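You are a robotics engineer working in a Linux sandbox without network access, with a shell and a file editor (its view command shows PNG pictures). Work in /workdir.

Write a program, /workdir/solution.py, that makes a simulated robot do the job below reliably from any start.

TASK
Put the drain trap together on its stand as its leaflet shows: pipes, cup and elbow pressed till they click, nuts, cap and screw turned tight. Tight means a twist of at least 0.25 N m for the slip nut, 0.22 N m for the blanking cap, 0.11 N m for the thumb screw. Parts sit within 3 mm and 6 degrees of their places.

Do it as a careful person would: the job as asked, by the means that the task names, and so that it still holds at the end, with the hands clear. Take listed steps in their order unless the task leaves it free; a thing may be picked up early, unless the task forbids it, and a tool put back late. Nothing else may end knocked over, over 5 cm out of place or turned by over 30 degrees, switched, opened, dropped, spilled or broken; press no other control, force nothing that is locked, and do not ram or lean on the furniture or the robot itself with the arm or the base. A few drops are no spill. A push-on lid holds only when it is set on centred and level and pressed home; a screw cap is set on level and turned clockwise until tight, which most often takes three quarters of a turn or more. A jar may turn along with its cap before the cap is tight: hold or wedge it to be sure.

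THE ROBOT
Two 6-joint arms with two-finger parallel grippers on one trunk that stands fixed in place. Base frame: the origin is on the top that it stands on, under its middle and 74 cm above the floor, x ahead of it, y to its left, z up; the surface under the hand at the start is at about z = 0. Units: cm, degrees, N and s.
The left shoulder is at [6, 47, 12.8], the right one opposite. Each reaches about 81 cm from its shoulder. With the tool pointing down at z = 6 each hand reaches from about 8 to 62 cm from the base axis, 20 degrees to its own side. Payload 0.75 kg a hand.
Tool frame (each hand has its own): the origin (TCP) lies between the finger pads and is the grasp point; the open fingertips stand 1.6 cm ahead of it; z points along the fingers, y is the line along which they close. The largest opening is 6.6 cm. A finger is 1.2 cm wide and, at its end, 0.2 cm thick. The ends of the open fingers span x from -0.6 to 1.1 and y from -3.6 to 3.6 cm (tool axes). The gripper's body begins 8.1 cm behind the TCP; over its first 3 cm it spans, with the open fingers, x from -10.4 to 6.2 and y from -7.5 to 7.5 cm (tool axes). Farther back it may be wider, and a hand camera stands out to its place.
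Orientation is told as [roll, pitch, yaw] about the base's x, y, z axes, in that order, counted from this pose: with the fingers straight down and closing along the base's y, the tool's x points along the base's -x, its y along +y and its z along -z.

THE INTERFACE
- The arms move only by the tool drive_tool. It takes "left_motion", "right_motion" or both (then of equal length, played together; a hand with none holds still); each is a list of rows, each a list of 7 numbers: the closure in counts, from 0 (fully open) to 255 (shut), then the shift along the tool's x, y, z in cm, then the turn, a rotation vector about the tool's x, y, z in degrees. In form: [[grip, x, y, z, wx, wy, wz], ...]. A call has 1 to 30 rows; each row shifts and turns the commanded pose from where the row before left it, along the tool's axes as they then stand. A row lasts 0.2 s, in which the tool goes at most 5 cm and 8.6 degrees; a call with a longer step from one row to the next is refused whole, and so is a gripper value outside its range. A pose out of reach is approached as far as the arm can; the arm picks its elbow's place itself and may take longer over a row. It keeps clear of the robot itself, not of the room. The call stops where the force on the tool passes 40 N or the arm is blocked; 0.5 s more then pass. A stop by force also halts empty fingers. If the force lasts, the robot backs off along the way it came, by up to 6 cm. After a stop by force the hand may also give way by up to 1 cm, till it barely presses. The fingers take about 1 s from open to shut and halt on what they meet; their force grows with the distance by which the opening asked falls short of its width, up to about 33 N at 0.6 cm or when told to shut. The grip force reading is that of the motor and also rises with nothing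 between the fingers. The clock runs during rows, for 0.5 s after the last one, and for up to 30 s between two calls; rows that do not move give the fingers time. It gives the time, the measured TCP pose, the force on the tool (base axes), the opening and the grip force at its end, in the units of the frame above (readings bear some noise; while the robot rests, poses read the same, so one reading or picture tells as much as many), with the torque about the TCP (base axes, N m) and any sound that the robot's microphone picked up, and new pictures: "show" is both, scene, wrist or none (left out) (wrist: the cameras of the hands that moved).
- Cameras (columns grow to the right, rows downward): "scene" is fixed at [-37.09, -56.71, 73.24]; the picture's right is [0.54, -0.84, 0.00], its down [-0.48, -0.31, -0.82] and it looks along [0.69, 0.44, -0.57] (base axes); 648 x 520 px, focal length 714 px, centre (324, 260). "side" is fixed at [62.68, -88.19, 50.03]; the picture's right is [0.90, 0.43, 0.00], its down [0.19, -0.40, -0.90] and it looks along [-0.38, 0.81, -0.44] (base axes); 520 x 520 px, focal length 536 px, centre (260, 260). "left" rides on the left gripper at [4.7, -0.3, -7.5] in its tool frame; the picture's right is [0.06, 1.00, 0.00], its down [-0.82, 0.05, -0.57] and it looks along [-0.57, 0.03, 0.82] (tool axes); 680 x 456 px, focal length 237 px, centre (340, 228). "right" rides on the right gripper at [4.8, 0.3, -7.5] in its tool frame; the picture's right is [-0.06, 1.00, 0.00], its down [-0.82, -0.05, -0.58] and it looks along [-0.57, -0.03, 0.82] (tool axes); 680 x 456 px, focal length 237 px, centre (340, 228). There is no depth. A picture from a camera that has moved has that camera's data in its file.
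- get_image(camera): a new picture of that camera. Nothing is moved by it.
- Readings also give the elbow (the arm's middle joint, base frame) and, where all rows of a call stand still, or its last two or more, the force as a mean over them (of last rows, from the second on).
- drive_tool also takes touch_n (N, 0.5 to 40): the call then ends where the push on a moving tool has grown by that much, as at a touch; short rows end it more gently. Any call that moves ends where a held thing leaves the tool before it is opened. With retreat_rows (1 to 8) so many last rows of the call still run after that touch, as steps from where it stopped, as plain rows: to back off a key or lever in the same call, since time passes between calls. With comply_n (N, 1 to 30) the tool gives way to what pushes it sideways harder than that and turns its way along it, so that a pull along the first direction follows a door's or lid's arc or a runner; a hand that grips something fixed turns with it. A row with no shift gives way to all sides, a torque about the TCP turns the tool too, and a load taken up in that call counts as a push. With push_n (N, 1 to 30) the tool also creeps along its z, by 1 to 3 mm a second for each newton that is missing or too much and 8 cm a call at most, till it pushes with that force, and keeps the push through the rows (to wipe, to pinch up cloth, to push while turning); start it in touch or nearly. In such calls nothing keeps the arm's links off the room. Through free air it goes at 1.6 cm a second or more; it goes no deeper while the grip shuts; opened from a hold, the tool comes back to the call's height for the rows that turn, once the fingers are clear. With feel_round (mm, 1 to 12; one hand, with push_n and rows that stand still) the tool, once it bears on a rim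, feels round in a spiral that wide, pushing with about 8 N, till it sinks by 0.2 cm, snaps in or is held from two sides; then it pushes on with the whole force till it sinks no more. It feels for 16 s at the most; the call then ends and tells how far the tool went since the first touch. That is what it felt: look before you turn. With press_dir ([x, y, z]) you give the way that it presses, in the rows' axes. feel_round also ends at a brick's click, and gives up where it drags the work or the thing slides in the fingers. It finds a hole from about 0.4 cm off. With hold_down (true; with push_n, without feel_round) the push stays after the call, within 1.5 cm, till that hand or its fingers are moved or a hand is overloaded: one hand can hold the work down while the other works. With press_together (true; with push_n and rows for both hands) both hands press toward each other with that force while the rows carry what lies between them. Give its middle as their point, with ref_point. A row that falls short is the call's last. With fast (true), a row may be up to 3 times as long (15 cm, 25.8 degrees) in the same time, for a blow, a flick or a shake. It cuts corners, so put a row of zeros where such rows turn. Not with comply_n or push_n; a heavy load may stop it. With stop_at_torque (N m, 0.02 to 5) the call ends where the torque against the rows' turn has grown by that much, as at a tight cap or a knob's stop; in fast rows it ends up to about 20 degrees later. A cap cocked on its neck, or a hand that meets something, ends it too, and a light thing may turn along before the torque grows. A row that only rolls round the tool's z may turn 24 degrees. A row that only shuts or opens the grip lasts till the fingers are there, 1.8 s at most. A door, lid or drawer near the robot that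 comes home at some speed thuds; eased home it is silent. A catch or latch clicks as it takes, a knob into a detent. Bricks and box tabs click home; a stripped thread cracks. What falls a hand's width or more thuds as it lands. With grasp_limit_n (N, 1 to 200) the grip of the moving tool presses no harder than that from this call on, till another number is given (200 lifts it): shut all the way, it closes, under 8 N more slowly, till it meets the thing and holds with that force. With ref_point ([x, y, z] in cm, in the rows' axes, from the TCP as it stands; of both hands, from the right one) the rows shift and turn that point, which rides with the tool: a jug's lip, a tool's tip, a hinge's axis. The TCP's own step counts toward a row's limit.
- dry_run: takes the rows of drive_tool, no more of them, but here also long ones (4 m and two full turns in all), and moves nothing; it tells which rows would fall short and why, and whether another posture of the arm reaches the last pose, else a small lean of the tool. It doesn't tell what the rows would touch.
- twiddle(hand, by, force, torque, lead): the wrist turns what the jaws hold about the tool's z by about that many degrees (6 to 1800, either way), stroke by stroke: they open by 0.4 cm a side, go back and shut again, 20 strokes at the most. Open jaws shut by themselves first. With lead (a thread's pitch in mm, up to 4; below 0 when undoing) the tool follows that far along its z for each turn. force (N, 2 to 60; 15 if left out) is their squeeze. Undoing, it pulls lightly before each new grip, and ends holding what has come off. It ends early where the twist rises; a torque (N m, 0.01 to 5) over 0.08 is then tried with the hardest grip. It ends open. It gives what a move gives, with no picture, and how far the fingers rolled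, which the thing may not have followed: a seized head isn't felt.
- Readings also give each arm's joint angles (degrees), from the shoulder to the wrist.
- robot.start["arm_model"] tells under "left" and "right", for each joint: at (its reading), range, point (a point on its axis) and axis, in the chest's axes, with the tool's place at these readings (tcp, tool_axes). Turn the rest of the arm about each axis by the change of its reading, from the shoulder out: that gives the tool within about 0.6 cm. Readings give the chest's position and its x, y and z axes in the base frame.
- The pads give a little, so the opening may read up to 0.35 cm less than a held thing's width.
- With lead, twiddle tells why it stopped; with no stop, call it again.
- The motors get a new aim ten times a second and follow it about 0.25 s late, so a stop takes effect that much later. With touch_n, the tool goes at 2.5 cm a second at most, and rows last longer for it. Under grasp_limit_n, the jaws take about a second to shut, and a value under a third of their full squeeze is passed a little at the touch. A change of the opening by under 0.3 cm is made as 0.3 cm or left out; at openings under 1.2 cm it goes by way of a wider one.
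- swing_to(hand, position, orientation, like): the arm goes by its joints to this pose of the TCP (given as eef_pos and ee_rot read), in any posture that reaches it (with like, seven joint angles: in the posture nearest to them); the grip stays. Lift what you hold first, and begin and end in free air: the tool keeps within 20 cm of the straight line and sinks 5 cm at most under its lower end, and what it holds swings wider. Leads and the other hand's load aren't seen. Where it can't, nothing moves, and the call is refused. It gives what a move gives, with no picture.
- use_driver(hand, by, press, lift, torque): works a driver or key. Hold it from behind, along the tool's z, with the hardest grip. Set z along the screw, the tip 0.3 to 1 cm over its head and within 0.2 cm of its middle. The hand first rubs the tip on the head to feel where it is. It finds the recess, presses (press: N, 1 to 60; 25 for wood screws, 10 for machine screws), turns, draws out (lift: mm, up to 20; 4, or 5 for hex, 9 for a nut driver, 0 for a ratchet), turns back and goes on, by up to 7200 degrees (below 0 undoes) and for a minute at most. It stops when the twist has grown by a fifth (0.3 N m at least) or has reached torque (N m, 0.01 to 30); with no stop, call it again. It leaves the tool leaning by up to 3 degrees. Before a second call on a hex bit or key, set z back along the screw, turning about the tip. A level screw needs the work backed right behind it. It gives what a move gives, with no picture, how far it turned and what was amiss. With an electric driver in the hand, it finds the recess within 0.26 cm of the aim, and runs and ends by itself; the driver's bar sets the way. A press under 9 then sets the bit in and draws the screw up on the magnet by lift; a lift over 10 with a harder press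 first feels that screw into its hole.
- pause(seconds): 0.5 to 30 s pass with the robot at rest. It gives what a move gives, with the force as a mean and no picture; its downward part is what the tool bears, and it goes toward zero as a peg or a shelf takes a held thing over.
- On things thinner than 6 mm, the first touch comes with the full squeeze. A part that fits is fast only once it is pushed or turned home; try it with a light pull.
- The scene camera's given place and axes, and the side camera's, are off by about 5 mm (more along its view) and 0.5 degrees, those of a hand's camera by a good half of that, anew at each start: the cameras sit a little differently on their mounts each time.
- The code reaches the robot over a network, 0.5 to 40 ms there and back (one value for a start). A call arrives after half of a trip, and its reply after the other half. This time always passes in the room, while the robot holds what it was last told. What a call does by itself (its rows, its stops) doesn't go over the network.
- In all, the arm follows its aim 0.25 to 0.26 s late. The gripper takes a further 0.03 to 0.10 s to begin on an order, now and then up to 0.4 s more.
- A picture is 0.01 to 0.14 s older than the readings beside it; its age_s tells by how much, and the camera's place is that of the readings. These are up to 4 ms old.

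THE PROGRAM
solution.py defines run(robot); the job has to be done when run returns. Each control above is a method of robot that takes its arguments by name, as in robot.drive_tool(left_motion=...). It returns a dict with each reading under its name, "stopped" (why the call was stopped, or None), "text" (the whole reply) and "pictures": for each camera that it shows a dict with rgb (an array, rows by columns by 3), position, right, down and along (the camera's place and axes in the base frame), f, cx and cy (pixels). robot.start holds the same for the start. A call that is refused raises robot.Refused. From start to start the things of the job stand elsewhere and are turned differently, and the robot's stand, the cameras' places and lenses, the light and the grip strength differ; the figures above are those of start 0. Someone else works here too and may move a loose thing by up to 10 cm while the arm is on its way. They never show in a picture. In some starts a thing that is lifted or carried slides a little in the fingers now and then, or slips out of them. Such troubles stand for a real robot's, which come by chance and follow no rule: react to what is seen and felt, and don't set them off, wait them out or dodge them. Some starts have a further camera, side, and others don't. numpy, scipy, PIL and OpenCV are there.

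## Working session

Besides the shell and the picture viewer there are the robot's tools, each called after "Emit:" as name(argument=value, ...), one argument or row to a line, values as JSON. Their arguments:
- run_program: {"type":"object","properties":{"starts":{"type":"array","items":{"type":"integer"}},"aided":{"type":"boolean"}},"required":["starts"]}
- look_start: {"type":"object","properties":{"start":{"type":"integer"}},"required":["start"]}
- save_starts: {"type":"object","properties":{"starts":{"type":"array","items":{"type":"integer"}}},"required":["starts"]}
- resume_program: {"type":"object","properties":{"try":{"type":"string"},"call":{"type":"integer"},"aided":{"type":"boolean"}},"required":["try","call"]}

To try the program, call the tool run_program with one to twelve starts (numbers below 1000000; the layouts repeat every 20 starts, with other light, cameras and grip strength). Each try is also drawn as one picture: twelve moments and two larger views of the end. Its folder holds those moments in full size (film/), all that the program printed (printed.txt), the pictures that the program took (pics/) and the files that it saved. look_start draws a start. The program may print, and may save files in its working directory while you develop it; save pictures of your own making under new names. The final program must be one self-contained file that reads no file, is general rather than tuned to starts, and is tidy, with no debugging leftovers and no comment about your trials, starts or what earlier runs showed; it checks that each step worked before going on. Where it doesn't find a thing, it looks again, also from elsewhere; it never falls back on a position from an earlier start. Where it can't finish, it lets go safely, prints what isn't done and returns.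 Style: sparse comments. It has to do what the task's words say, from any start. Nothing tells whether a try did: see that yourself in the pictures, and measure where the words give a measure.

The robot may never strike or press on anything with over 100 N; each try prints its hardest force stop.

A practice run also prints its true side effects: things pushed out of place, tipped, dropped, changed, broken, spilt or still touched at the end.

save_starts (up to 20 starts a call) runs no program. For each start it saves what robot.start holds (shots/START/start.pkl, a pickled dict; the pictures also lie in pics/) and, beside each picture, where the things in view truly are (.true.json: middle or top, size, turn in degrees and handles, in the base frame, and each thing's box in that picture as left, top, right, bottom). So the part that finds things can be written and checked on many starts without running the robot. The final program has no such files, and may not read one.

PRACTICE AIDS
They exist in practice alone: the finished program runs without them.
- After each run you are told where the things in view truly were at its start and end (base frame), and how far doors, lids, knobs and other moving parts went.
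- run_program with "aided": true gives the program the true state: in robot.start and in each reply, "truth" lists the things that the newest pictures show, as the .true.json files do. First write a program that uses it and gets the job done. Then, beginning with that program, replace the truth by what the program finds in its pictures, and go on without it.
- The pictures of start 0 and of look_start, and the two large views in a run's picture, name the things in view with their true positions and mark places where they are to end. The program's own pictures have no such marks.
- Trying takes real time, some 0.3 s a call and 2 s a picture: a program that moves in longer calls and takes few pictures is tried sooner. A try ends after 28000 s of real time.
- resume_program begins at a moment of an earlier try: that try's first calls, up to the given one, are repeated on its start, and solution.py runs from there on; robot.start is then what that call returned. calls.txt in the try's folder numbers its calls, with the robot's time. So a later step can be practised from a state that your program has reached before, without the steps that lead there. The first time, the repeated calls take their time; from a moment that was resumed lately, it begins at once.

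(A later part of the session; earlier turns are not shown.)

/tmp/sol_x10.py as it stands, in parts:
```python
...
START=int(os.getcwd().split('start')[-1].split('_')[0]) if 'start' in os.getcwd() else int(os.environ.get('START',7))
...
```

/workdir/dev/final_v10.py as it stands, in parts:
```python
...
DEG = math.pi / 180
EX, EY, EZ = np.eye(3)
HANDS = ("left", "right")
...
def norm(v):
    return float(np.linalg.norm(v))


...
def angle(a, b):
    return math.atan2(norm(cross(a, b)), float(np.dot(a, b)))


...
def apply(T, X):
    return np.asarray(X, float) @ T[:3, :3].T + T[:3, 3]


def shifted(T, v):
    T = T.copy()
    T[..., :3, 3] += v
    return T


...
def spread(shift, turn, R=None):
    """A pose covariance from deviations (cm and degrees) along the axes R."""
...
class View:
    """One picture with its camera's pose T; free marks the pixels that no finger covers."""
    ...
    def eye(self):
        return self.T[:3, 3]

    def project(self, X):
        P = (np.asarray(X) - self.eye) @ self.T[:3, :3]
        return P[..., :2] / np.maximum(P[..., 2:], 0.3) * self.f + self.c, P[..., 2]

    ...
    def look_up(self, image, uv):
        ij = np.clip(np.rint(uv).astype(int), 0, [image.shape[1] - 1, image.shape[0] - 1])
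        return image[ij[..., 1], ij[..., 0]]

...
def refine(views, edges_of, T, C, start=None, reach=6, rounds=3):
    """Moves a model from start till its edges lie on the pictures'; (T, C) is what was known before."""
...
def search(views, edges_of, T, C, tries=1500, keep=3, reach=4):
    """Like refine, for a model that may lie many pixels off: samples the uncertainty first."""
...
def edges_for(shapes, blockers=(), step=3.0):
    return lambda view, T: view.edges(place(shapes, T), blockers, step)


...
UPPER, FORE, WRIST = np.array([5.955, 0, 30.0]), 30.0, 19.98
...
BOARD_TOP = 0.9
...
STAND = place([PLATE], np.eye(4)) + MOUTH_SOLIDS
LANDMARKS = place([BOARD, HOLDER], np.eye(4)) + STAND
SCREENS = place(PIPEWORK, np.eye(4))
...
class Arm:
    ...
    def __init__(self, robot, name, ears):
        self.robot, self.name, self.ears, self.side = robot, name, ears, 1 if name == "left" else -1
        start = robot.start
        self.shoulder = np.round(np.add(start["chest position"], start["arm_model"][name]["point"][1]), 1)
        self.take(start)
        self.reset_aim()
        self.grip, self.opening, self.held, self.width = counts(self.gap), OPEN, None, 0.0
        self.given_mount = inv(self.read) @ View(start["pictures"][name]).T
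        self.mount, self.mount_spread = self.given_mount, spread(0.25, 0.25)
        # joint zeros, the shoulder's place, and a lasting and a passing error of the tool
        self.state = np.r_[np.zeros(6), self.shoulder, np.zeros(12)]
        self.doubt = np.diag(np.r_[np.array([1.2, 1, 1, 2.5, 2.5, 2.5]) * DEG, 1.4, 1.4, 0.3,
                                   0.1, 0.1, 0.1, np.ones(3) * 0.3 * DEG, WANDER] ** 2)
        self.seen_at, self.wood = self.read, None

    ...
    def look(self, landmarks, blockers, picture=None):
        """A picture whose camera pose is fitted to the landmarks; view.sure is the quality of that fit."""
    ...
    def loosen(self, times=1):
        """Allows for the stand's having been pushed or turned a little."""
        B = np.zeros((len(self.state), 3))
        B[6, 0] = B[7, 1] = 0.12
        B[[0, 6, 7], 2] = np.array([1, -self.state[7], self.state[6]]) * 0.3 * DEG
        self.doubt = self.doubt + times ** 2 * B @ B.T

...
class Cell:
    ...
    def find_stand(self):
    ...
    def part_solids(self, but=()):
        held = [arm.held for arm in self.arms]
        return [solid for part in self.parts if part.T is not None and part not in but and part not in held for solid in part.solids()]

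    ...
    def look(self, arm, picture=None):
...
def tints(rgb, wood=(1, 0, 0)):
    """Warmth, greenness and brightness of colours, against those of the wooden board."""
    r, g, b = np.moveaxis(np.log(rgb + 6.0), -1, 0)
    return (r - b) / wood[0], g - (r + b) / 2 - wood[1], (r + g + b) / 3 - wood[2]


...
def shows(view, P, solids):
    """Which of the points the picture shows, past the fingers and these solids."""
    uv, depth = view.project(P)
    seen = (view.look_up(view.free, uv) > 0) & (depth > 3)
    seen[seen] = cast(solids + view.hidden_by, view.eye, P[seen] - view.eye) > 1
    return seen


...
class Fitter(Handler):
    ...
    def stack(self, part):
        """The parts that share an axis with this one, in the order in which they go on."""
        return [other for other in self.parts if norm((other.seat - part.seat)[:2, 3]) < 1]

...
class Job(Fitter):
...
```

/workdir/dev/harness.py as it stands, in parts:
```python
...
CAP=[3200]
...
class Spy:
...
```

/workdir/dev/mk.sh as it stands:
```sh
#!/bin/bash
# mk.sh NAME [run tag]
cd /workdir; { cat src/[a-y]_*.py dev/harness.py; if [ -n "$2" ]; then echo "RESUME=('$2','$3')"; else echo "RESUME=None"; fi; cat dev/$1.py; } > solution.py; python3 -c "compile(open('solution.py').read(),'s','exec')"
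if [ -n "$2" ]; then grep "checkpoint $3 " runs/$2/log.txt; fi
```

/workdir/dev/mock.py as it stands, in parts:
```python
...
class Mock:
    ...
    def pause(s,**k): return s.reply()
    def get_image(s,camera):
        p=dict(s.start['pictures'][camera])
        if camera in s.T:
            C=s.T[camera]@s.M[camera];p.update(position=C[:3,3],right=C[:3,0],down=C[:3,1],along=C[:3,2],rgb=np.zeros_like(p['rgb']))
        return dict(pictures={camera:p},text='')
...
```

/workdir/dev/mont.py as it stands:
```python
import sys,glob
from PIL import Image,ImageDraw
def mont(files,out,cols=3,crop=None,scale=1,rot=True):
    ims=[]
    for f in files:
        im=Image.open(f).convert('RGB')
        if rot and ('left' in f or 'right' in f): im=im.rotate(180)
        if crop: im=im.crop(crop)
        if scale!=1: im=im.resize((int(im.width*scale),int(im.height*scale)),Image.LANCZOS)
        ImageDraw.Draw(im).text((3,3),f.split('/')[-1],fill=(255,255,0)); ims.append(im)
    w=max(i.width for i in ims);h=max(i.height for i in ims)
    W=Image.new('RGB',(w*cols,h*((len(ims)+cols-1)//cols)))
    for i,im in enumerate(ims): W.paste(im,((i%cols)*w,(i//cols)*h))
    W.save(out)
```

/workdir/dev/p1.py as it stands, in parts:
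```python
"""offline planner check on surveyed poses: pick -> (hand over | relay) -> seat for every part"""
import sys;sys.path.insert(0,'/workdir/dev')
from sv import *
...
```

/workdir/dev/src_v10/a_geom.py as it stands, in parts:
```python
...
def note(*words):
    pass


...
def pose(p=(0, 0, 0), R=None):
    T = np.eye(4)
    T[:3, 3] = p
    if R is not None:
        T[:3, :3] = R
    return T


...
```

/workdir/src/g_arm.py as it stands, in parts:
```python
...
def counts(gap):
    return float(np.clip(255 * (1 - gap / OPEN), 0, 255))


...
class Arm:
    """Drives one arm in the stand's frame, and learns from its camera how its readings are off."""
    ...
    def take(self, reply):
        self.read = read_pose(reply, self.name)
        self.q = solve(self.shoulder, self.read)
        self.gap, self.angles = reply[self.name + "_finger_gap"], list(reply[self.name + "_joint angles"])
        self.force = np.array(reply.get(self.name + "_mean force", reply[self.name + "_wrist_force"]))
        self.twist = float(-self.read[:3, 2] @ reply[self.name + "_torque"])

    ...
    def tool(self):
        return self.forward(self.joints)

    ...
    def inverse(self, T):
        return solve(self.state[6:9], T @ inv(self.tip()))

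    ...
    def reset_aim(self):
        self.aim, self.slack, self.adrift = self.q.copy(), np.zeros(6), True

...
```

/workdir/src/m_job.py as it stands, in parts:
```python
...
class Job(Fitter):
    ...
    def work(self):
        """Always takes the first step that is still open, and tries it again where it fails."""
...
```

View /workdir/runs/044_start105/film.png

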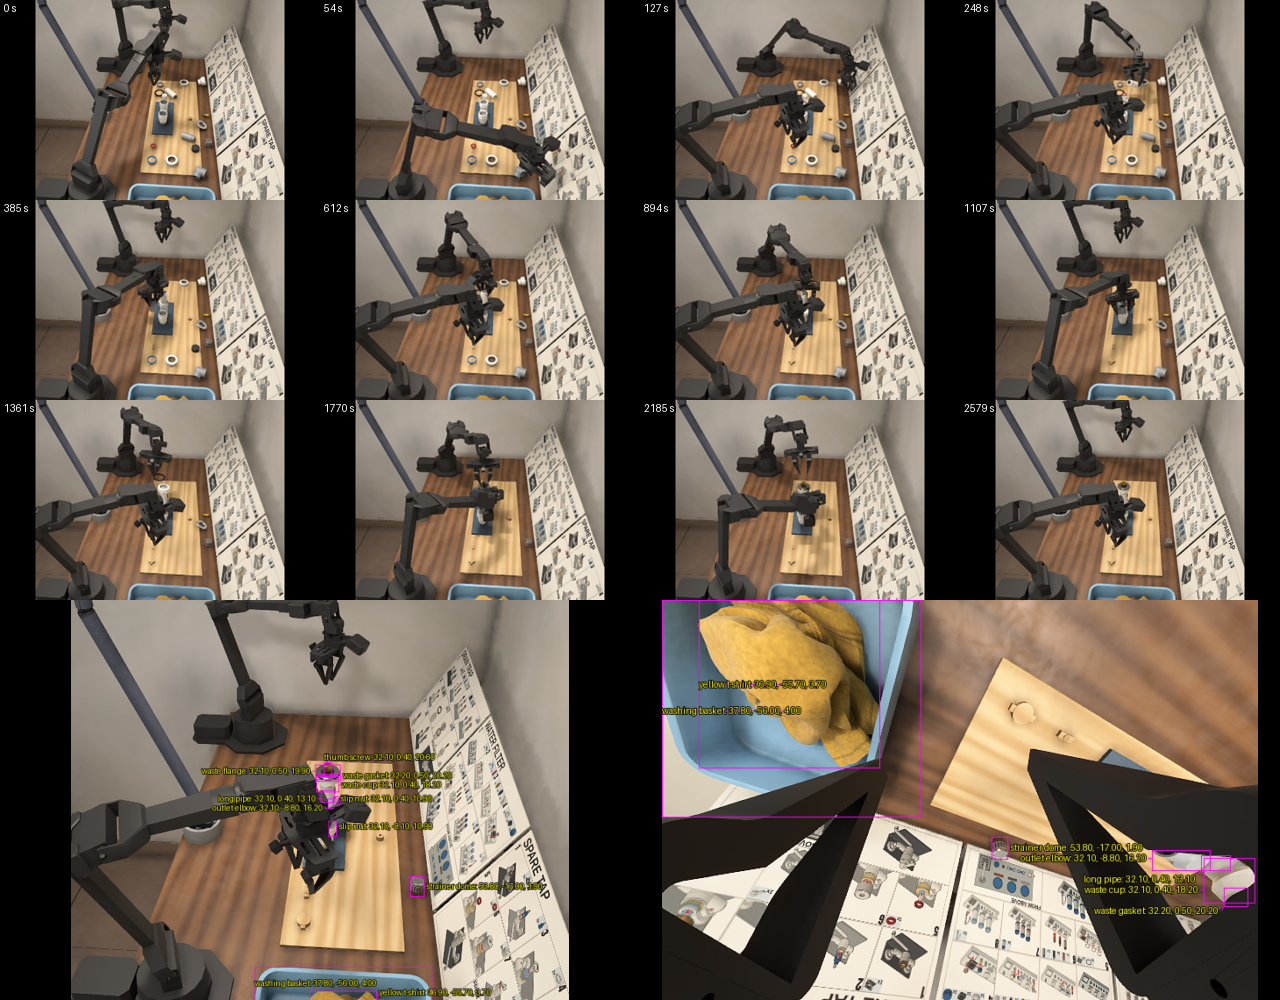

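```bash
cd /workdir; python3 - <<'EOF'
import sys; sys.path.insert(0,'dev')
from mont import mont
d='runs/044_start100/pics/'
mont([d+n for n in '1053_right.png 1055_right.png 1061_right.png 1066_right.png 1068_right.png 1073_right.png 1085_right.png'.split()],'v/f100.png',cols=4,crop=(240,130,440,350),scale=2)
import glob,os
fs=sorted(glob.glob('runs/044_start105/pics/*.png'),key=lambda f:int(os.path.basename(f).split('_')[0]))
print(' '.join(os.path.basename(f)[:-4].replace('_left','L').replace('_right','R') for f in fs[-260:]))
EOF
cat runs/044_start100/pics/1085_right.json; awk '$2>1640 && $2<1900' runs/044_start105/calls.txt | sed 's/ s drive_tool/d/; s/ s get_image/I/; s/ s swing_to/S/' | tr '\n' ';'
```

```text
176R 178R 183R 199R 203R 206R 210R 212R 214L 216L 222L 225L 228R 230R 235R 240R 242R 245R 263R 265R 267R 272R 278R 280R 285R 292R 296R 299L 301L 311L 320L 328L 337L 346L 355L 364L 373L 383L 391L 401L 419L 423L 425L 431L 435L 437L 440L 443L 447L 454R 456R 465R 469R 471R 473R 477R 481R 484L 486L 490L 494L 496L 501L 520L 524L 527R 529R 535R 538R 540R 542R 549R 553R 556L 559L 569L 579L 588L 597L 613L 618R 620R 630R 638R 647R 658R 666R 674R 682R 691R 700R 709R 717R 725R 739R 743L 745L 749L 751L 753R 756R 761R 765R 767R 770R 789R 792L 797L 810L 813R 815R 822R 825R 827L 829L 834L 839L 842R 844R 853R 859R 861R 863R 877R 880L 882L 891L 895L 897L 900L 904L 908L 911R 913R 917R 920R 924R 929L 931L 935L 939L 941L 946L 949L 960L 963L 966L 971L 973L 975R 977R 982R 986R 990L 992L 1000L 1004L 1006R 1008R 1013R 1016R 1019L 1021L 1026L 1029L 1032R 1034R 1040R 1045R 1047R 1052R 1063R 1067R 1074R 1076R 1083L 1086L 1102R 1104R 1111L 1113L 1130R 1132R 1139L 1141L 1157L 1159L 1161L 1164R 1170R 1172R 1179L 1183L 1200R 1202R 1209L 1211L 1230R 1232R 1240L 1242L 1257L 1259L 1261L 1265R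 1271R 1273R 1280L 1282L 1298R 1300R 1307L 1311L 1329R 1331R 1338L 1342L 1355L 1357L 1360R 1364R 1366R 1375L 1377L 1394R 1396R 1403L 1407L 1425R 1427R 1434L 1438L 1451L 1453L 1456R 1461R 1463R 1470L 1474L 1492R 1494R 1502L 1504L 1522R 1524R 1531L 1533L 1548L 1550L 1553R 1559R 1561R 1569L 1571L 1587R 1589R 1596L 1598L 1607L 1618L
{"position": [22.71, -2.86, 29.82], "right": [0.4583, 0.8888, 0.0024], "down": [0.6719, -0.3483, 0.6536], "along": [0.5818, -0.298, -0.7567], "f": 237.3, "cx": 340.0, "cy": 228.0, "age_s": 0.098}999 1640.3d;1000 1641.2d;1001 1642.6d;1002 1643.5d;1003 1643.5I;1004 1644.7d;1005 1646.4d;1006 1648.2d;1007 1648.2I;1008 1654.8d;1009 1657.6d;1010 1663.5d;1011 1664.7d;1012 1665.8d;1013 1672.2d;1014 1672.2I;1015 1673.8d;1016 1673.8I;1017 1675.4d;1018 1676.5d;1019 1678.0d;1020 1679.1d;1021 1680.3d;1022 1681.4d;1023 1681.4I;1024 1683.2d;1025 1683.2I;1026 1684.8d;1027 1686.0d;1028 1687.1d;1029 1688.3d;1030 1689.6d;1031 1690.5d;1032 1692.5d;1033 1693.2d;1034 1694.3d;1035 1696.5d;1036 1702.9d;1037 1704.0d;1038 1705.2d;1039 1706.3d;1040 1712.7d;1041 1712.7I;1042 1714.3d;1043 1714.3I;1044 1715.9d;1045 1716.9d;1046 1718.5d;1047 1719.6d;1048 1720.7d;1049 1721.9d;1050 1721.9I;1051 1723.8d;1052 1723.8I;1053 1725.4d;1054 1726.6d;1055 1727.7d;1056 1728.8d;1057 1730.2d;1058 1731.5d;1059 1732.8d;1060 1734.6d;1061 1735.3d;1062 1736.5d;1063 1738.6d;1064 1745.0d;1065 1746.4d;1066 1747.5d;1067 1748.7d;1068 1755.0d;1069 1755.0I;1070 1756.6d;1071 1756.7I;1072 1758.3d;1073 1759.2d;1074 1760.9d;1075 1762.1d;1076 1763.2d;1077 1764.3d;1078 1764.4I;1079 1766.2d;1080 1766.2I;1081 1767.8d;1082 1768.9d;1083 1770.1d;1084 1771.2d;1085 1772.8d;1086 1774.1d;1087 1775.4d;1088 1777.2d;1089 1779.1d;1090 1779.9d;1091 1781.0d;1092 1782.9d;1093 1789.3d;1094 1792.4d;1095 1792.5I;1096 1795.3d;1097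 1795.3I;1098 1799.4d;1099 1799.4I;1100 1803.2d;1101 1806.4d;1102 1806.4I;1103 1809.8d;1104 1815.7d;1105 1816.9d;1106 1818.0d;1107 1824.4d;1108 1824.4I;1109 1826.2d;1110 1826.2I;1111 1827.9d;1112 1828.8d;1113 1830.5d;1114 1831.7d;1115 1832.9d;1116 1834.0d;1117 1834.1I;1118 1835.9d;1119 1837.0d;1120 1838.2d;1121 1838.2I;1122 1839.8d;1123 1841.0d;1124 1842.1d;1125 1843.2d;1126 1844.9d;1127 1845.8d;1128 1847.7d;1129 1848.5d;1130 1849.6d;1131 1851.8d;1132 1858.2d;1133 1859.3d;1134 1860.5d;1135 1861.6d;1136 1868.0d;1137 1868.0I;1138 1869.6d;1139 1869.7I;1140 1871.3d;1141 1872.2d;1142 1874.0d;1143 1875.1d;1144 1876.5d;1145 1877.6d;1146 1877.6I;1147 1879.4d;1148 1879.5I;1149 1881.1d;1150 1882.2d;1151 1883.4d;1152 1884.5d;1153 1885.8d;1154 1887.2d;1155 1888.5d;1156 1890.7d;1157 1892.6d;1158 1893.3d;1159 1894.5d;1160 1896.4d;
```

View /workdir/v/f100.png

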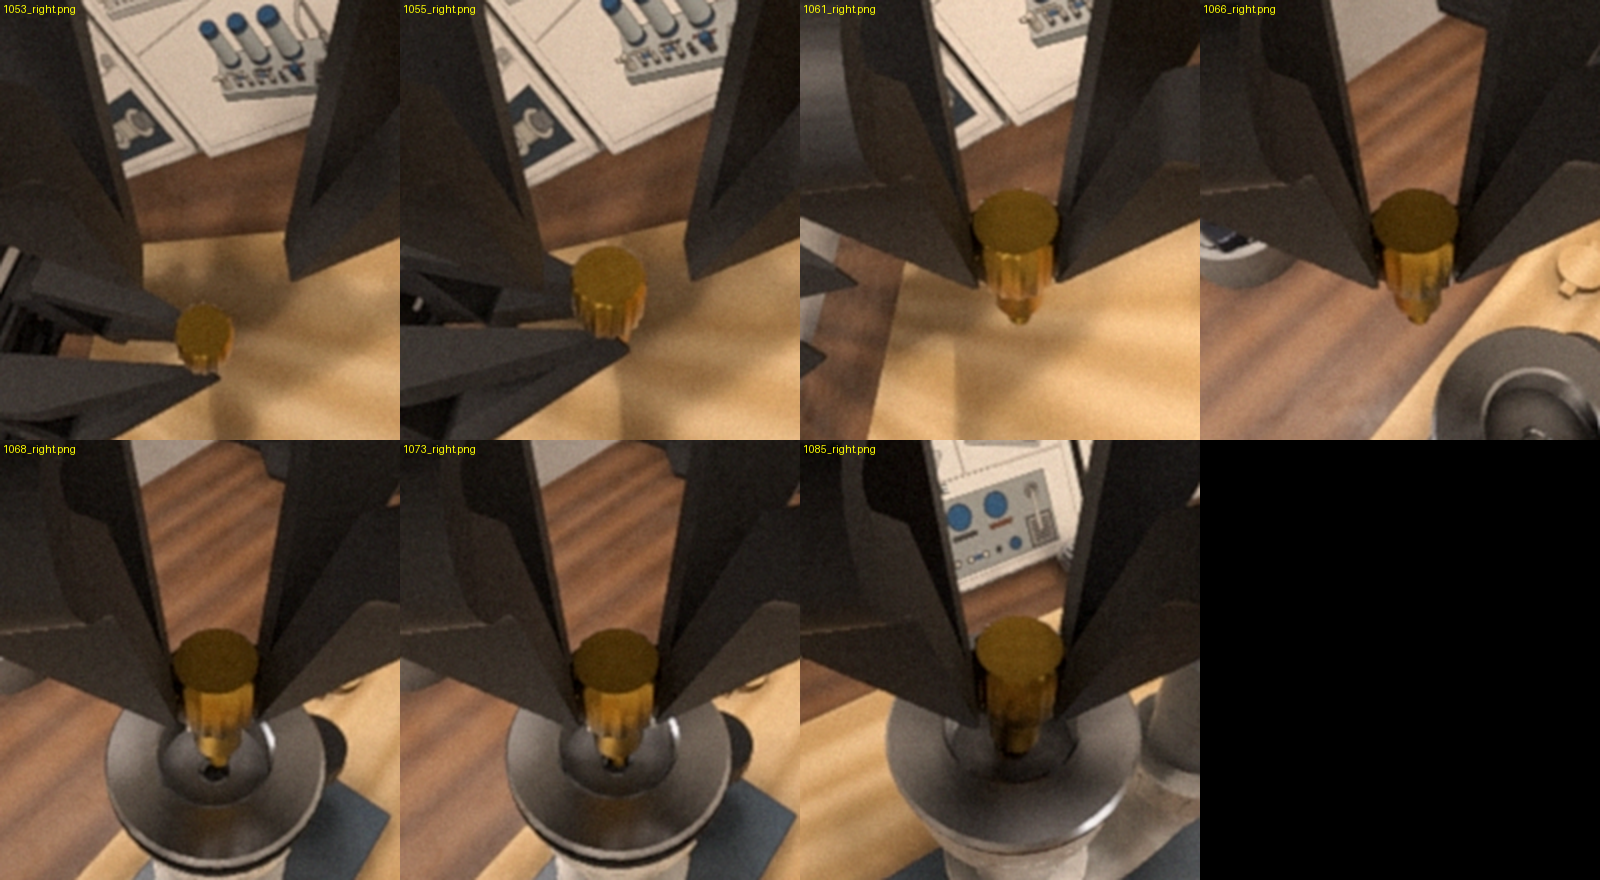

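```bash
cd /workdir; python3 - <<'EOF'
import sys; sys.path.insert(0,'dev')
from mont import mont
d='runs/044_start105/pics/'
names='1045R 1047R 1052R 1063R 1067R 1074R 1076R 1083L 1086L 1102R 1104R 1111L 1113L 1139L 1141L 1157L 1159L 1161L 1179L 1183L'.split()
mont([d+n[:-1]+('_left' if n[-1]=='L' else '_right')+'.png' for n in names],'v/f105.png',cols=5,crop=(220,110,460,350),scale=1.6)
EOF
```

```text
(no output)
```

View /workdir/v/f105.png

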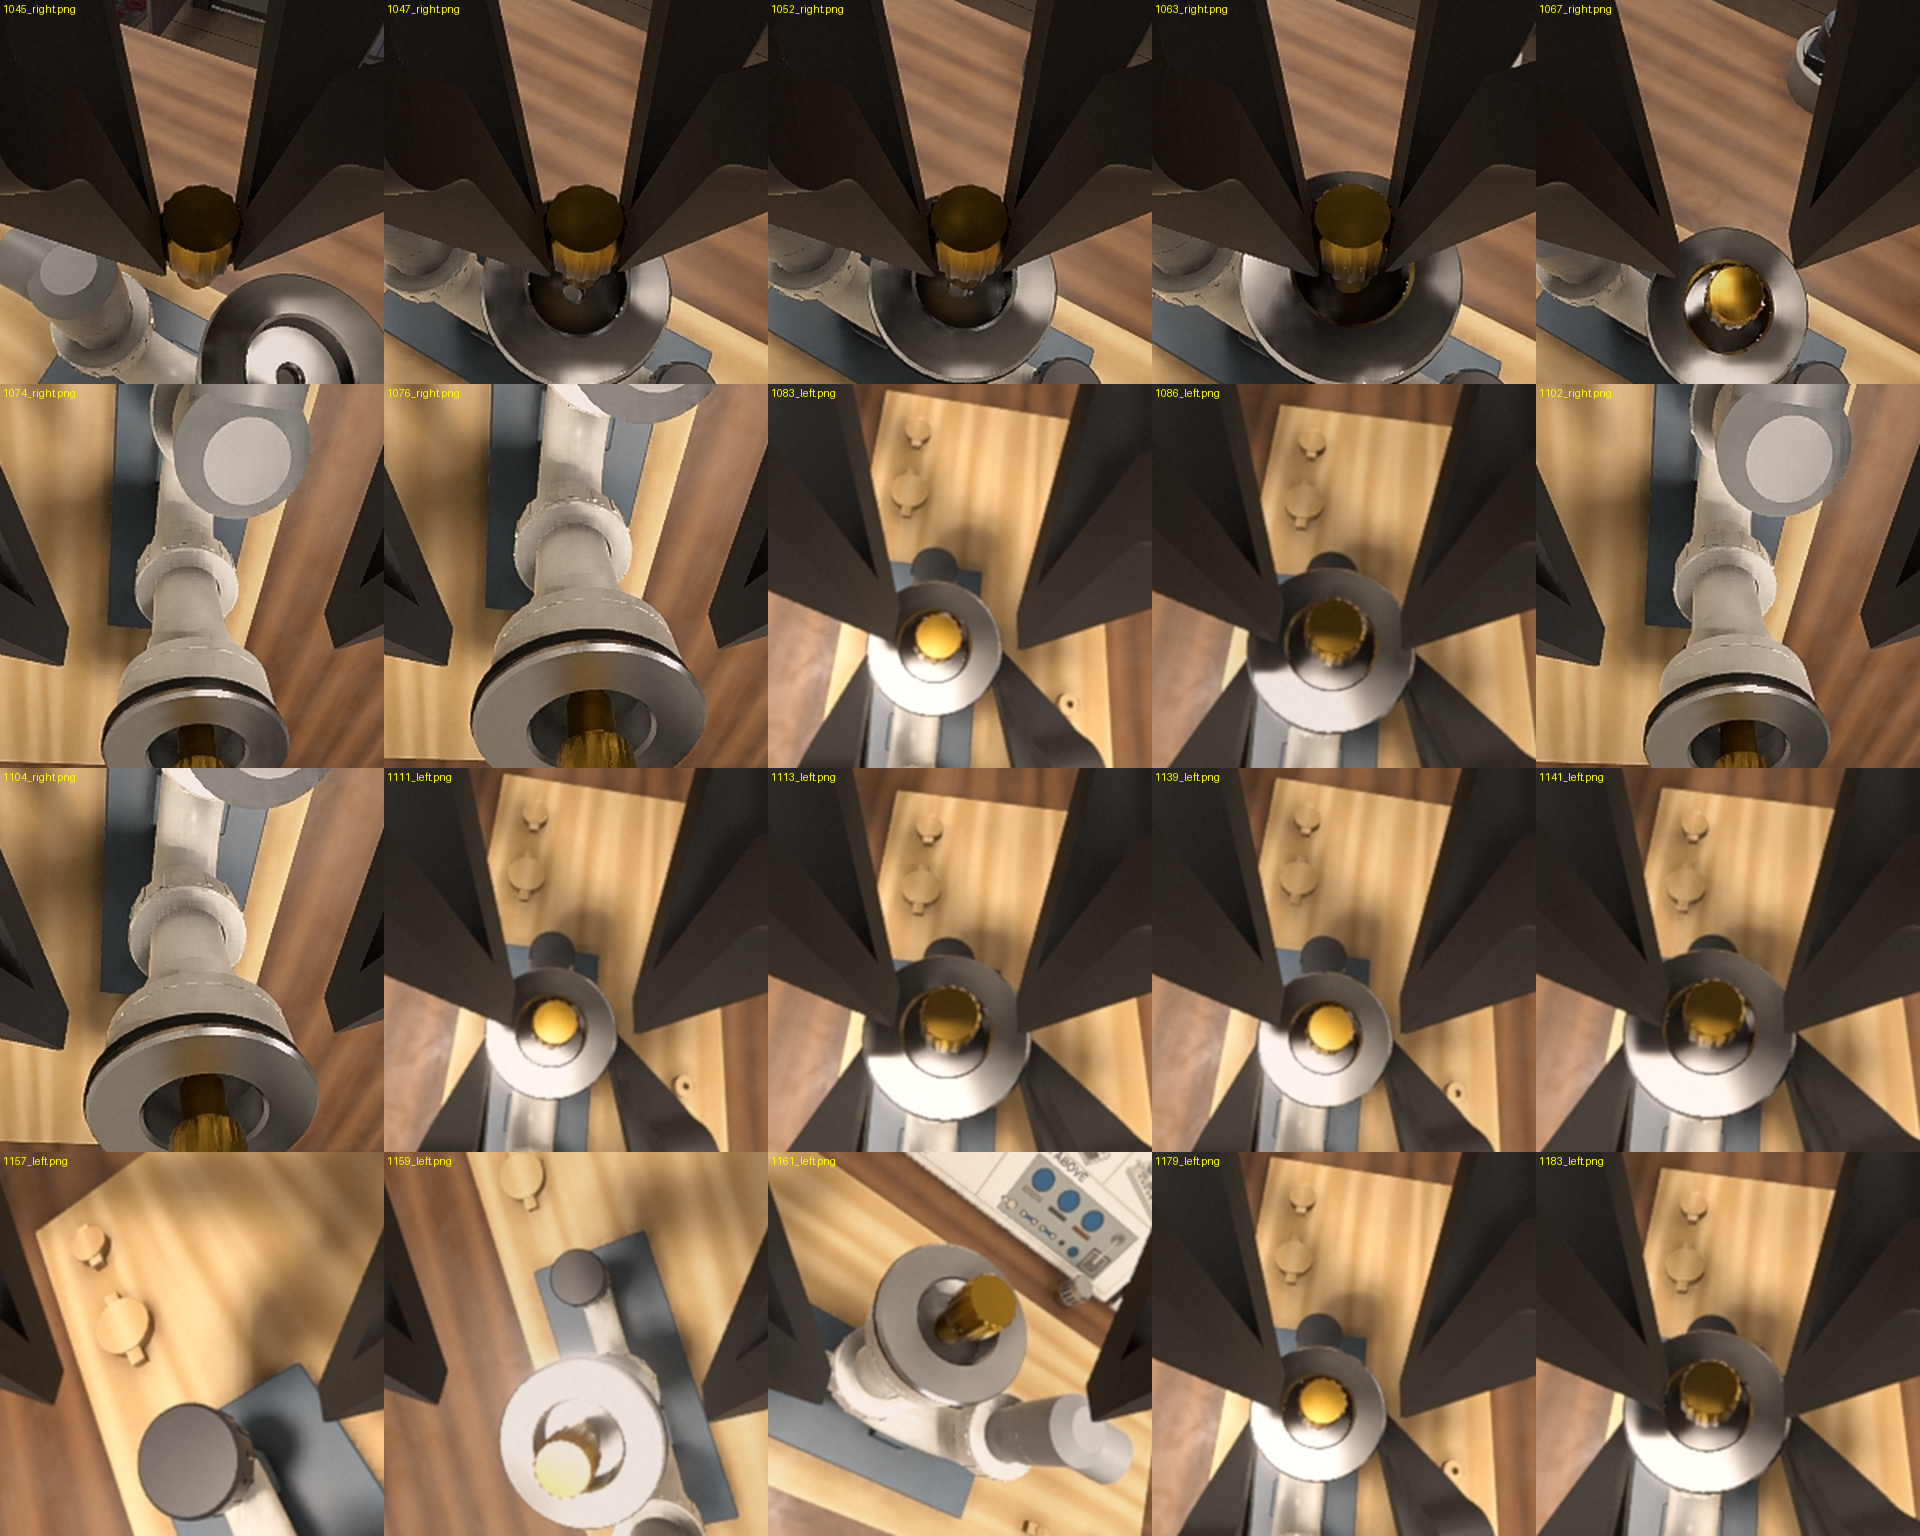

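Emit:
save_starts(
  starts=[105,100],
)

```text
shots/105: start.pkl, pics/000_scene.true.json, pics/000_right.true.json, pics/000_left.true.json, pics/000_side.true.json
shots/100: start.pkl, pics/000_scene.true.json, pics/000_right.true.json, pics/000_left.true.json, pics/000_side.true.json
```

```bash
cd /workdir; cat > dev/replay.py <<'EOF'
"""rebuilds the arms' state from the pictures of a final-build run: replay.py RUN START LAST_PIC FIRST_TOP_PIC"""
import sys,glob,os,json,pickle
import numpy as np
from PIL import Image
sys.path.insert(0,'/workdir/dev')
import final_v10 as S
from final_v10 import *
np.set_printoptions(precision=2,suppress=True,linewidth=200)
run,start,last,first=sys.argv[1],int(sys.argv[2]),int(sys.argv[3]),int(sys.argv[4])
class R: pass
r=R(); r.start=pickle.load(open('/workdir/shots/%d/start.pkl'%start,'rb')); r.Refused=RuntimeError
job=Job(r); job.find_stand()
fs=sorted(glob.glob('/workdir/runs/%s/pics/*.png'%run),key=lambda f:int(os.path.basename(f).split('_')[0]))
def load(f):
    p=json.load(open(f[:-4]+'.json')); p['rgb']=np.array(Image.open(f).convert('RGB')); return p
def gap_of(arm,p):
    v=View(p,arm.mount); best=[]
    for g in np.arange(0,6.7,0.2):
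        v.gap=g; best.append((refine([v],finger_edges,np.eye(4),spread(0.01,0.01),reach=1,rounds=1).score,g))
    return max(best)[1]
for f in fs:
    n,h=os.path.basename(f)[:-4].split('_');n=int(n)
    if h not in HANDS or n==0 or n>last or 120<n<first: continue
    arm=job.arms[HANDS.index(h)];p=load(f)
    if n>=first and not job.parts[0].done:
        job.landmarks=STAND
        for k,part in enumerate(job.parts[:12]): part.T=part.seat.copy();part.placed=True;part.done=k<11
        for a in job.arms: a.loosen(3)
    arm.gap=gap_of(arm,p); arm.loosen()
    v=job.look(arm,p)
    if n<=120 and arm.wood is None and n>4:
        board = np.stack(np.meshgrid(np.arange(6, 17), np.arange(-32, 33), [BOARD_TOP + 0.05]), -1).reshape(-1, 3)
        c=v.look_up(v.rgb, v.project(board[shows(v, board, SCREENS + LANDMARKS)])[0])
        if len(c)>100: arm.wood=np.median(tints(c),1)
    if n>=first:
        T=arm.tool; s=job.parts[12]
        fit=search([v],edges_for(s.shapes,SCREENS+STAND+job.part_solids([s])),shifted(s.seat,0.25*EZ),spread((0.2,0.2,0.35),2)*0.15,1200,3)
        print(n,h,'gap %.1f sure %.2f'%(arm.gap,v.sure),'tcp-seat',T[:3,3]-s.seat[:3,3],'tilt %.1f'%(angle(T[:3,2],-EZ)/DEG),'q',(arm.q/DEG).round(1),'wrist %.2f'%norm(apply(T,(0,0,-WRIST))-arm.state[6:9]),'screw',fit.T[:3,3]-s.seat[:3,3],'%.2f'%fit.score)
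for a in job.arms: print(a.name,a.state[:6]/DEG,a.state[6:9],a.state[9:12],a.state[12:15]/DEG,a.wood)
pickle.dump([{k:getattr(a,k) for k in('state','doubt','mount','mount_spread','wood','seen_at')} for a in job.arms],open('/workdir/dev/state_%d.pkl'%start,'wb'))
EOF
time python3 dev/replay.py 044_start105 105 1240 1006
```

```text
1006 right gap 2.8 sure 0.43 tcp-seat [12.31  1.74 -7.06] tilt 101.6 q [  36.    49.5   78.5  118.8   75.3 -102.3] wrist 50.60 screw [0.   0.   0.25] 0.00
1008 right gap 2.8 sure 0.00 tcp-seat [11.75  5.02 -6.47] tilt 102.1 q [ 38.9  52.6  71.1 118.9  72.7 -98.5] wrist 52.66 screw [0.   0.   0.25] 0.00
1013 right gap 2.0 sure 0.00 tcp-seat [11.11  7.75 -6.19] tilt 100.9 q [ 41.5  54.3  66.  118.4  68.6 -96.2] wrist 53.93 screw [0.   0.   0.25] 0.00
1016 right gap 1.4 sure 0.56 tcp-seat [11.55 -0.82 -4.66] tilt 68.3 q [37.5 27.6 89.3 85.9 44.2 -5. ] wrist 47.11 screw [0.   0.   0.25] 0.00
1019 left gap 2.6 sure 0.47 tcp-seat [12.57  7.25 -5.32] tilt 94.0 q [ -24.6   38.6   90.7 -104.6   81.9  122.9] wrist 46.55 screw [0.   0.   0.25] 0.00
1021 left gap 2.6 sure 0.46 tcp-seat [12.04  4.86 -5.33] tilt 94.6 q [ -27.5   40.2   88.1 -106.4   80.5  122.9] wrist 47.40 screw [0.   0.   0.25] 0.00
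1026 left gap 1.0 sure 0.54 tcp-seat [11.63  2.12 -5.09] tilt 98.9 q [ -30.6   43.7   84.  -111.1   81.5  124.4] wrist 48.72 screw [0.   0.   0.25] 0.00
1029 left gap 1.0 sure 0.48 tcp-seat [ 8.78  2.1  -7.01] tilt 70.8 q [-36.2  25.9  99.3 -96.9  49.1  63.1] wrist 43.48 screw [0.   0.   0.25] 0.00
1032 right gap 3.2 sure 0.62 tcp-seat [10.7  -6.51 -8.97] tilt 98.3 q [ 27.   47.   85.7 103.3  88.8 -77.1] wrist 48.41 screw [-0.17  0.11  0.1 ] 0.00
1034 right gap 3.2 sure 0.68 tcp-seat [10.04 -3.9  -8.39] tilt 102.2 q [ 30.8  47.3  87.1 111.4  86.8 -79.7] wrist 47.95 screw [0.   0.   0.25] 0.00
1040 right gap 1.6 sure 0.60 tcp-seat [ 9.23 -1.71 -7.74] tilt 102.5 q [ 33.8  46.6  87.4 115.   83.9 -80.4] wrist 47.85 screw [0.   0.   0.25] 0.00
1045 right gap 1.6 sure 0.57 tcp-seat [-1.11 -3.83  4.58] tilt 1.7 q [  59.5   33.6   36.2    1.   109.1 -149. ] wrist 59.18 screw [0.02 0.13 0.3 ] 0.14
1047 right gap 1.6 sure 0.63 tcp-seat [-0.57 -0.51  4.02] tilt 9.2 q [  61.    34.7   35.9    0.6  100.9 -147.6] wrist 59.23 screw [-0.11 -0.1   0.31] 0.11
1052 right gap 1.6 sure 0.63 tcp-seat [-0.36 -0.55  4.  ] tilt 9.4 q [  60.6   34.7   36.     1.   100.6 -147.5] wrist 59.21 screw [-0.08 -0.16  0.3 ] 0.26
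1063 right gap 1.6 sure 0.60 tcp-seat [-0.5  -0.46  2.14] tilt 6.5 q [  60.8   36.2   36.6    0.8  101.3 -147.7] wrist 59.15 screw [-0.08 -0.    0.41] 0.20
1067 right gap 2.8 sure 0.59 tcp-seat [-0.85 -1.    6.14] tilt 11.7 q [  60.8   32.1   36.4    0.9  100.4 -147.6] wrist 59.13 screw [-0.01  0.04  0.24] 0.62
1074 right gap 6.6 sure 0.59 tcp-seat [ 0.92 -6.12  0.25] tilt 66.9 q [ 37.1  10.1 105.4  78.2  57.2  75.6] wrist 41.28 screw [-0.    0.05  0.26] 0.38
1076 right gap 6.6 sure 0.55 tcp-seat [ 0.68 -3.39 -0.9 ] tilt 67.1 q [ 40.4  13.7 102.6  79.8  54.5  75.7] wrist 42.33 screw [-0.    0.07  0.25] 0.37
1083 left gap 3.0 sure 0.48 tcp-seat [-0.08  0.04  8.7 ] tilt 16.4 q [ -59.7   31.1   33.7   -1.1  100.2 -149.1] wrist 59.37 screw [0.01 0.02 0.26] 0.77
1086 left gap 3.0 sure 0.50 tcp-seat [-0.11  0.06  5.34] tilt 10.7 q [ -59.8   33.9   34.5   -0.9  102.2 -149.6] wrist 59.27 screw [-0.05 -0.08  0.24] 0.34
1102 right gap 6.6 sure 0.58 tcp-seat [ 1.09 -6.08  0.36] tilt 66.9 q [ 37.   10.4 104.6  77.7  57.5  76.3] wrist 41.56 screw [-0.02  0.03  0.26] 0.35
1104 right gap 6.6 sure 0.57 tcp-seat [ 0.61 -3.44 -0.87] tilt 67.1 q [ 40.3  13.6 102.6  79.7  54.7  75.6] wrist 42.33 screw [-0.01  0.07  0.25] 0.39
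1111 left gap 3.0 sure 0.48 tcp-seat [-0.15  0.04  8.99] tilt 16.7 q [ -59.7   30.8   33.4   -1.4  100.4 -149.3] wrist 59.39 screw [-0.02 -0.02  0.18] 0.77
1113 left gap 3.0 sure 0.52 tcp-seat [-0.08  0.09  5.26] tilt 10.3 q [ -59.7   34.1   34.3   -1.1  102.7 -149.5] wrist 59.26 screw [-0.03 -0.14  0.17] 0.37
1130 right gap 6.6 sure 0.54 tcp-seat [ 1.07 -6.18  0.19] tilt 66.7 q [ 36.9  10.5 104.6  77.5  58.   76.3] wrist 41.55 screw [-0.01  0.05  0.37] 0.38
1132 right gap 6.6 sure 0.54 tcp-seat [ 0.55 -3.39 -0.63] tilt 66.9 q [ 40.5  13.3 102.3  79.1  54.6  76.4] wrist 42.42 screw [-0.    0.09  0.32] 0.37
1139 left gap 3.0 sure 0.48 tcp-seat [-0.35  0.27  8.88] tilt 16.2 q [ -59.8   30.4   34.2   -1.2  100.5 -149.8] wrist 59.26 screw [0.06 0.01 0.27] 0.78
1141 left gap 3.0 sure 0.50 tcp-seat [0.09 0.08 5.11] tilt 10.6 q [ -59.5   34.2   34.3   -1.2  102.2 -149.2] wrist 59.25 screw [-0.05 -0.02  0.2 ] 0.41
1157 left gap 6.6 sure 0.58 tcp-seat [ 2.44  8.72 -6.07] tilt 25.7 q [ -43.7   35.6   57.   -22.   104.  -108.2] wrist 55.70 screw [0.   0.   0.25] 0.00
1159 left gap 6.6 sure 0.53 tcp-seat [1.88 3.13 4.46] tilt 38.7 q [ -42.5   26.8   56.3  -39.4   92.  -116.8] wrist 55.84 screw [-0.02 -0.04  0.3 ] 0.55
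1161 left gap 6.6 sure 0.47 tcp-seat [-2.7   1.01  3.94] tilt 33.0 q [-52.4  15.4  72.7 -27.3  72.9 -62.5] wrist 51.94 screw [ 0.04 -0.06  0.29] 0.45
1164 right gap 6.6 sure 0.54 tcp-seat [ 0.96 -9.36  0.64] tilt 11.8 q [ 49.5  18.5  69.2  11.4  88.7 -30.4] wrist 53.13 screw [0.01 0.02 0.33] 0.51
1170 right gap 6.6 sure 0.53 tcp-seat [ 1.04 -6.25  0.34] tilt 67.1 q [ 36.9  10.1 105.1  78.1  57.7  75.7] wrist 41.38 screw [0.02 0.05 0.34] 0.38
1172 right gap 6.6 sure 0.53 tcp-seat [ 0.57 -3.4  -0.91] tilt 66.8 q [ 40.5  13.6 102.5  79.3  54.5  76.2] wrist 42.38 screw [0.01 0.07 0.35] 0.37
1179 left gap 3.0 sure 0.50 tcp-seat [-0.06 -0.08  8.54] tilt 16.3 q [ -59.8   31.5   33.    -1.2  100.5 -149.2] wrist 59.41 screw [ 0.   -0.02  0.25] 0.75
1183 left gap 3.0 sure 0.53 tcp-seat [ 0.17 -0.13  5.43] tilt 11.3 q [ -59.6   34.5   33.3   -1.2  102.2 -149.3] wrist 59.37 screw [-0.07 -0.04  0.2 ] 0.49
1200 right gap 6.6 sure 0.56 tcp-seat [ 1.04 -6.19  0.26] tilt 66.7 q [ 36.9  10.3 104.6  77.4  57.9  76.5] wrist 41.56 screw [-0.    0.04  0.35] 0.39
1202 right gap 6.6 sure 0.55 tcp-seat [ 0.67 -3.28 -0.54] tilt 67.0 q [ 40.5  13.5 102.   79.2  54.5  76.1] wrist 42.57 screw [-0.01  0.06  0.31] 0.35
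1209 left gap 3.0 sure 0.47 tcp-seat [0.01 0.   8.71] tilt 16.6 q [ -59.8   31.5   32.7   -0.9  100.7 -149.9] wrist 59.42 screw [-0.   -0.06  0.22] 0.79
1211 left gap 3.0 sure 0.51 tcp-seat [-0.09 -0.09  5.29] tilt 11.0 q [ -59.8   34.8   33.1   -1.3  102.7 -149.5] wrist 59.37 screw [-0.1  -0.03  0.2 ] 0.47
1230 right gap 6.6 sure 0.53 tcp-seat [ 1.01 -6.2   0.55] tilt 67.0 q [ 36.9  10.  104.7  77.6  57.8  76.2] wrist 41.53 screw [0.01 0.06 0.34] 0.34
1232 right gap 6.6 sure 0.56 tcp-seat [ 0.54 -3.38 -0.7 ] tilt 67.2 q [ 40.5  13.5 102.5  79.6  54.7  75.5] wrist 42.37 screw [0.01 0.06 0.33] 0.37
1240 left gap 3.0 sure 0.48 tcp-seat [-0.21  0.1   9.39] tilt 17.3 q [ -59.9   30.9   32.6   -1.   100.7 -149.9] wrist 59.43 screw [-0.03 -0.    0.24] 0.82
left [-0.26  0.18  0.13  1.1  -1.61 -0.6 ] [-26.76  47.44  12.99] [-0.02  0.03  0.03] [ 0.18  0.05 -0.01] [0.54 0.08 5.29]
right [ 0.04  0.24 -0.37 -0.37 -0.52 -1.73] [-26.45 -46.3   12.82] [-0.01 -0.01  0.01] [-0.26  0.15 -0.02] [0.59 0.08 5.09]
real	0m7.477s
user	0m13.202s
sys	0m0.200s
```

```bash
cd /workdir; cat > dev/x13.py <<'EOF'

CALL=[0]
def restore(robot,start,upto,dome):
    spy=Spy(robot);now=robot.start
    spy.start=pickle.load(open('/workdir/shots/%d/start.pkl'%start,'rb'))
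    job=JOB[0]=Job(spy)
    job.find_stand()
    reply=spy.pause(seconds=0.5)
    for a,d in zip(job.arms,pickle.load(open('/workdir/dev/state_%d.pkl'%start,'rb'))):
        a.__dict__.update(d);a.take(reply);a.reset_aim();a.grip=counts(a.gap) if a.gap>2 else 255;a.opening=max(a.gap,2.8)
    for k,p in enumerate(job.parts[:upto]): p.T=p.seat.copy();p.placed=True;p.done=k<11
    job.ears.latched=job.ears.most=4
    job.parts[13].T=dome
    job.landmarks=STAND
    return job
_settle=Arm.settle
def _s(self,T,*a,**k):
    r=_settle(self,T,*a,**k);note('  settle',self.name,'off',apply(self.tool,(0,0,0))-T[:3,3],'want',(self.inverse(T)/DEG).round(1),'is',(self.joints/DEG).round(1),'aim',((self.aim+self.state[:6])/DEG).round(1),'slack',(self.slack/DEG).round(2));return r
Arm.settle=_s
_fingers=Arm.fingers
def _f(self,*a,**k):
    T=self.tool;r=_fingers(self,*a,**k);note('  fingers',self.name,a,'gap',self.gap,'tcp',T[:3,3]-JOB[0].parts[12].seat[:3,3],'->',self.tool[:3,3]-JOB[0].parts[12].seat[:3,3],'tilt',angle(self.tool[:3,2],-EZ)/DEG)
    if a[0]==0: self.robot.get_image(camera=self.name)
    return r
Arm.fingers=_f
@guarded
def run(robot):
    job=restore(robot,105,13,pose((21.7,-16.5,1.9)))
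    job.parts[12].T=shifted(job.parts[12].seat,0.25*EZ)
    CAP[0]=job.robot.t+220
    try: job.work()
    except Trouble as t: print('STOPPED',t)
EOF
dev/mk.sh x13
```

```text
(no output)
```

Emit:
resume_program(
  try="044_start105",
  call=1035,
  aided=true,
)

```text
start 105: the program ran to its end; ended at 1920 s after 166 calls; force stops 0; side effects: tp strainer is still touched; picture: runs/046_start105/film.png
truly, at the start (base frame, cm): pipe seal middle [28.8, 27.5, 2.1], turned -90.0 degrees; pipe seal middle [28.8, -28.5, 2.1], turned -90.0 degrees; branch washer middle [28.8, -20.5, 2.0], turned -90.0 degrees; waste gasket middle [28.8, 19.5, 2.0], turned -90.0 degrees; waste flange middle [51.1, -4.9, 1.4], turned 178.0 degrees; strainer dome middle [53.8, -17.0, 1.9], turned 14.0 degrees; long pipe middle [35.4, 18.8, 2.4], turned 165.0 degrees; short pipe middle [44.6, -14.3, 2.4], turned -101.0 degrees; slip nut middle [42.7, 29.9, 1.9], turned 100.0 degrees; slip nut middle [37.3, -28.5, 1.9], turned -90.0 degrees; outlet elbow middle [49.0, -34.4, 2.5], turned -114.0 degrees; blanking cap middle [47.8, -20.7, 1.9], turned 140.0 degrees; waste cup middle [53.5, 31.8, 2.3], turned -179.0 degrees; thumb screw middle [53.9, 3.4, 0.9], turned 166.0 degrees; trap stand middle [32.3, -0.5, 5.9], turned -90.0 degrees; trap parts board middle [37.3, -0.5, 1.1], turned -90.0 degrees
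truly, at the end (base frame, cm): pipe seal middle [32.1, 0.4, 11.2], turned 82.0 degrees; pipe seal middle [32.1, -8.1, 11.2], turned 134.0 degrees; branch washer middle [32.1, 7.9, 9.6], turned 58.0 degrees; waste gasket middle [32.2, 0.4, 20.2], turned -17.0 degrees; waste flange middle [32.1, 0.4, 19.9], turned -61.0 degrees; strainer dome middle [32.0, 0.3, 24.1], turned 44.0 degrees; long pipe middle [32.1, 0.3, 13.1], turned -117.0 degrees; short pipe middle [32.1, -8.1, 12.0], turned -179.0 degrees; slip nut middle [32.1, 0.4, 10.9], turned -102.0 degrees; slip nut middle [32.1, -8.1, 10.9], turned -66.0 degrees; outlet elbow middle [32.1, -8.9, 16.2], turned -90.0 degrees; blanking cap middle [32.1, 7.9, 9.4], turned -124.0 degrees; waste cup middle [32.1, 0.3, 18.2], turned 163.0 degrees; thumb screw middle [32.1, 0.3, 20.4], turned -66.0 degrees; trap stand middle [32.1, -0.6, 5.9], turned -90.0 degrees; trap parts board middle [37.2, -0.5, 1.1], turned -90.0 degrees
Trouble: the fingers missed the thumb screw.
TIMEOUT; open: ['strainer dome']
```

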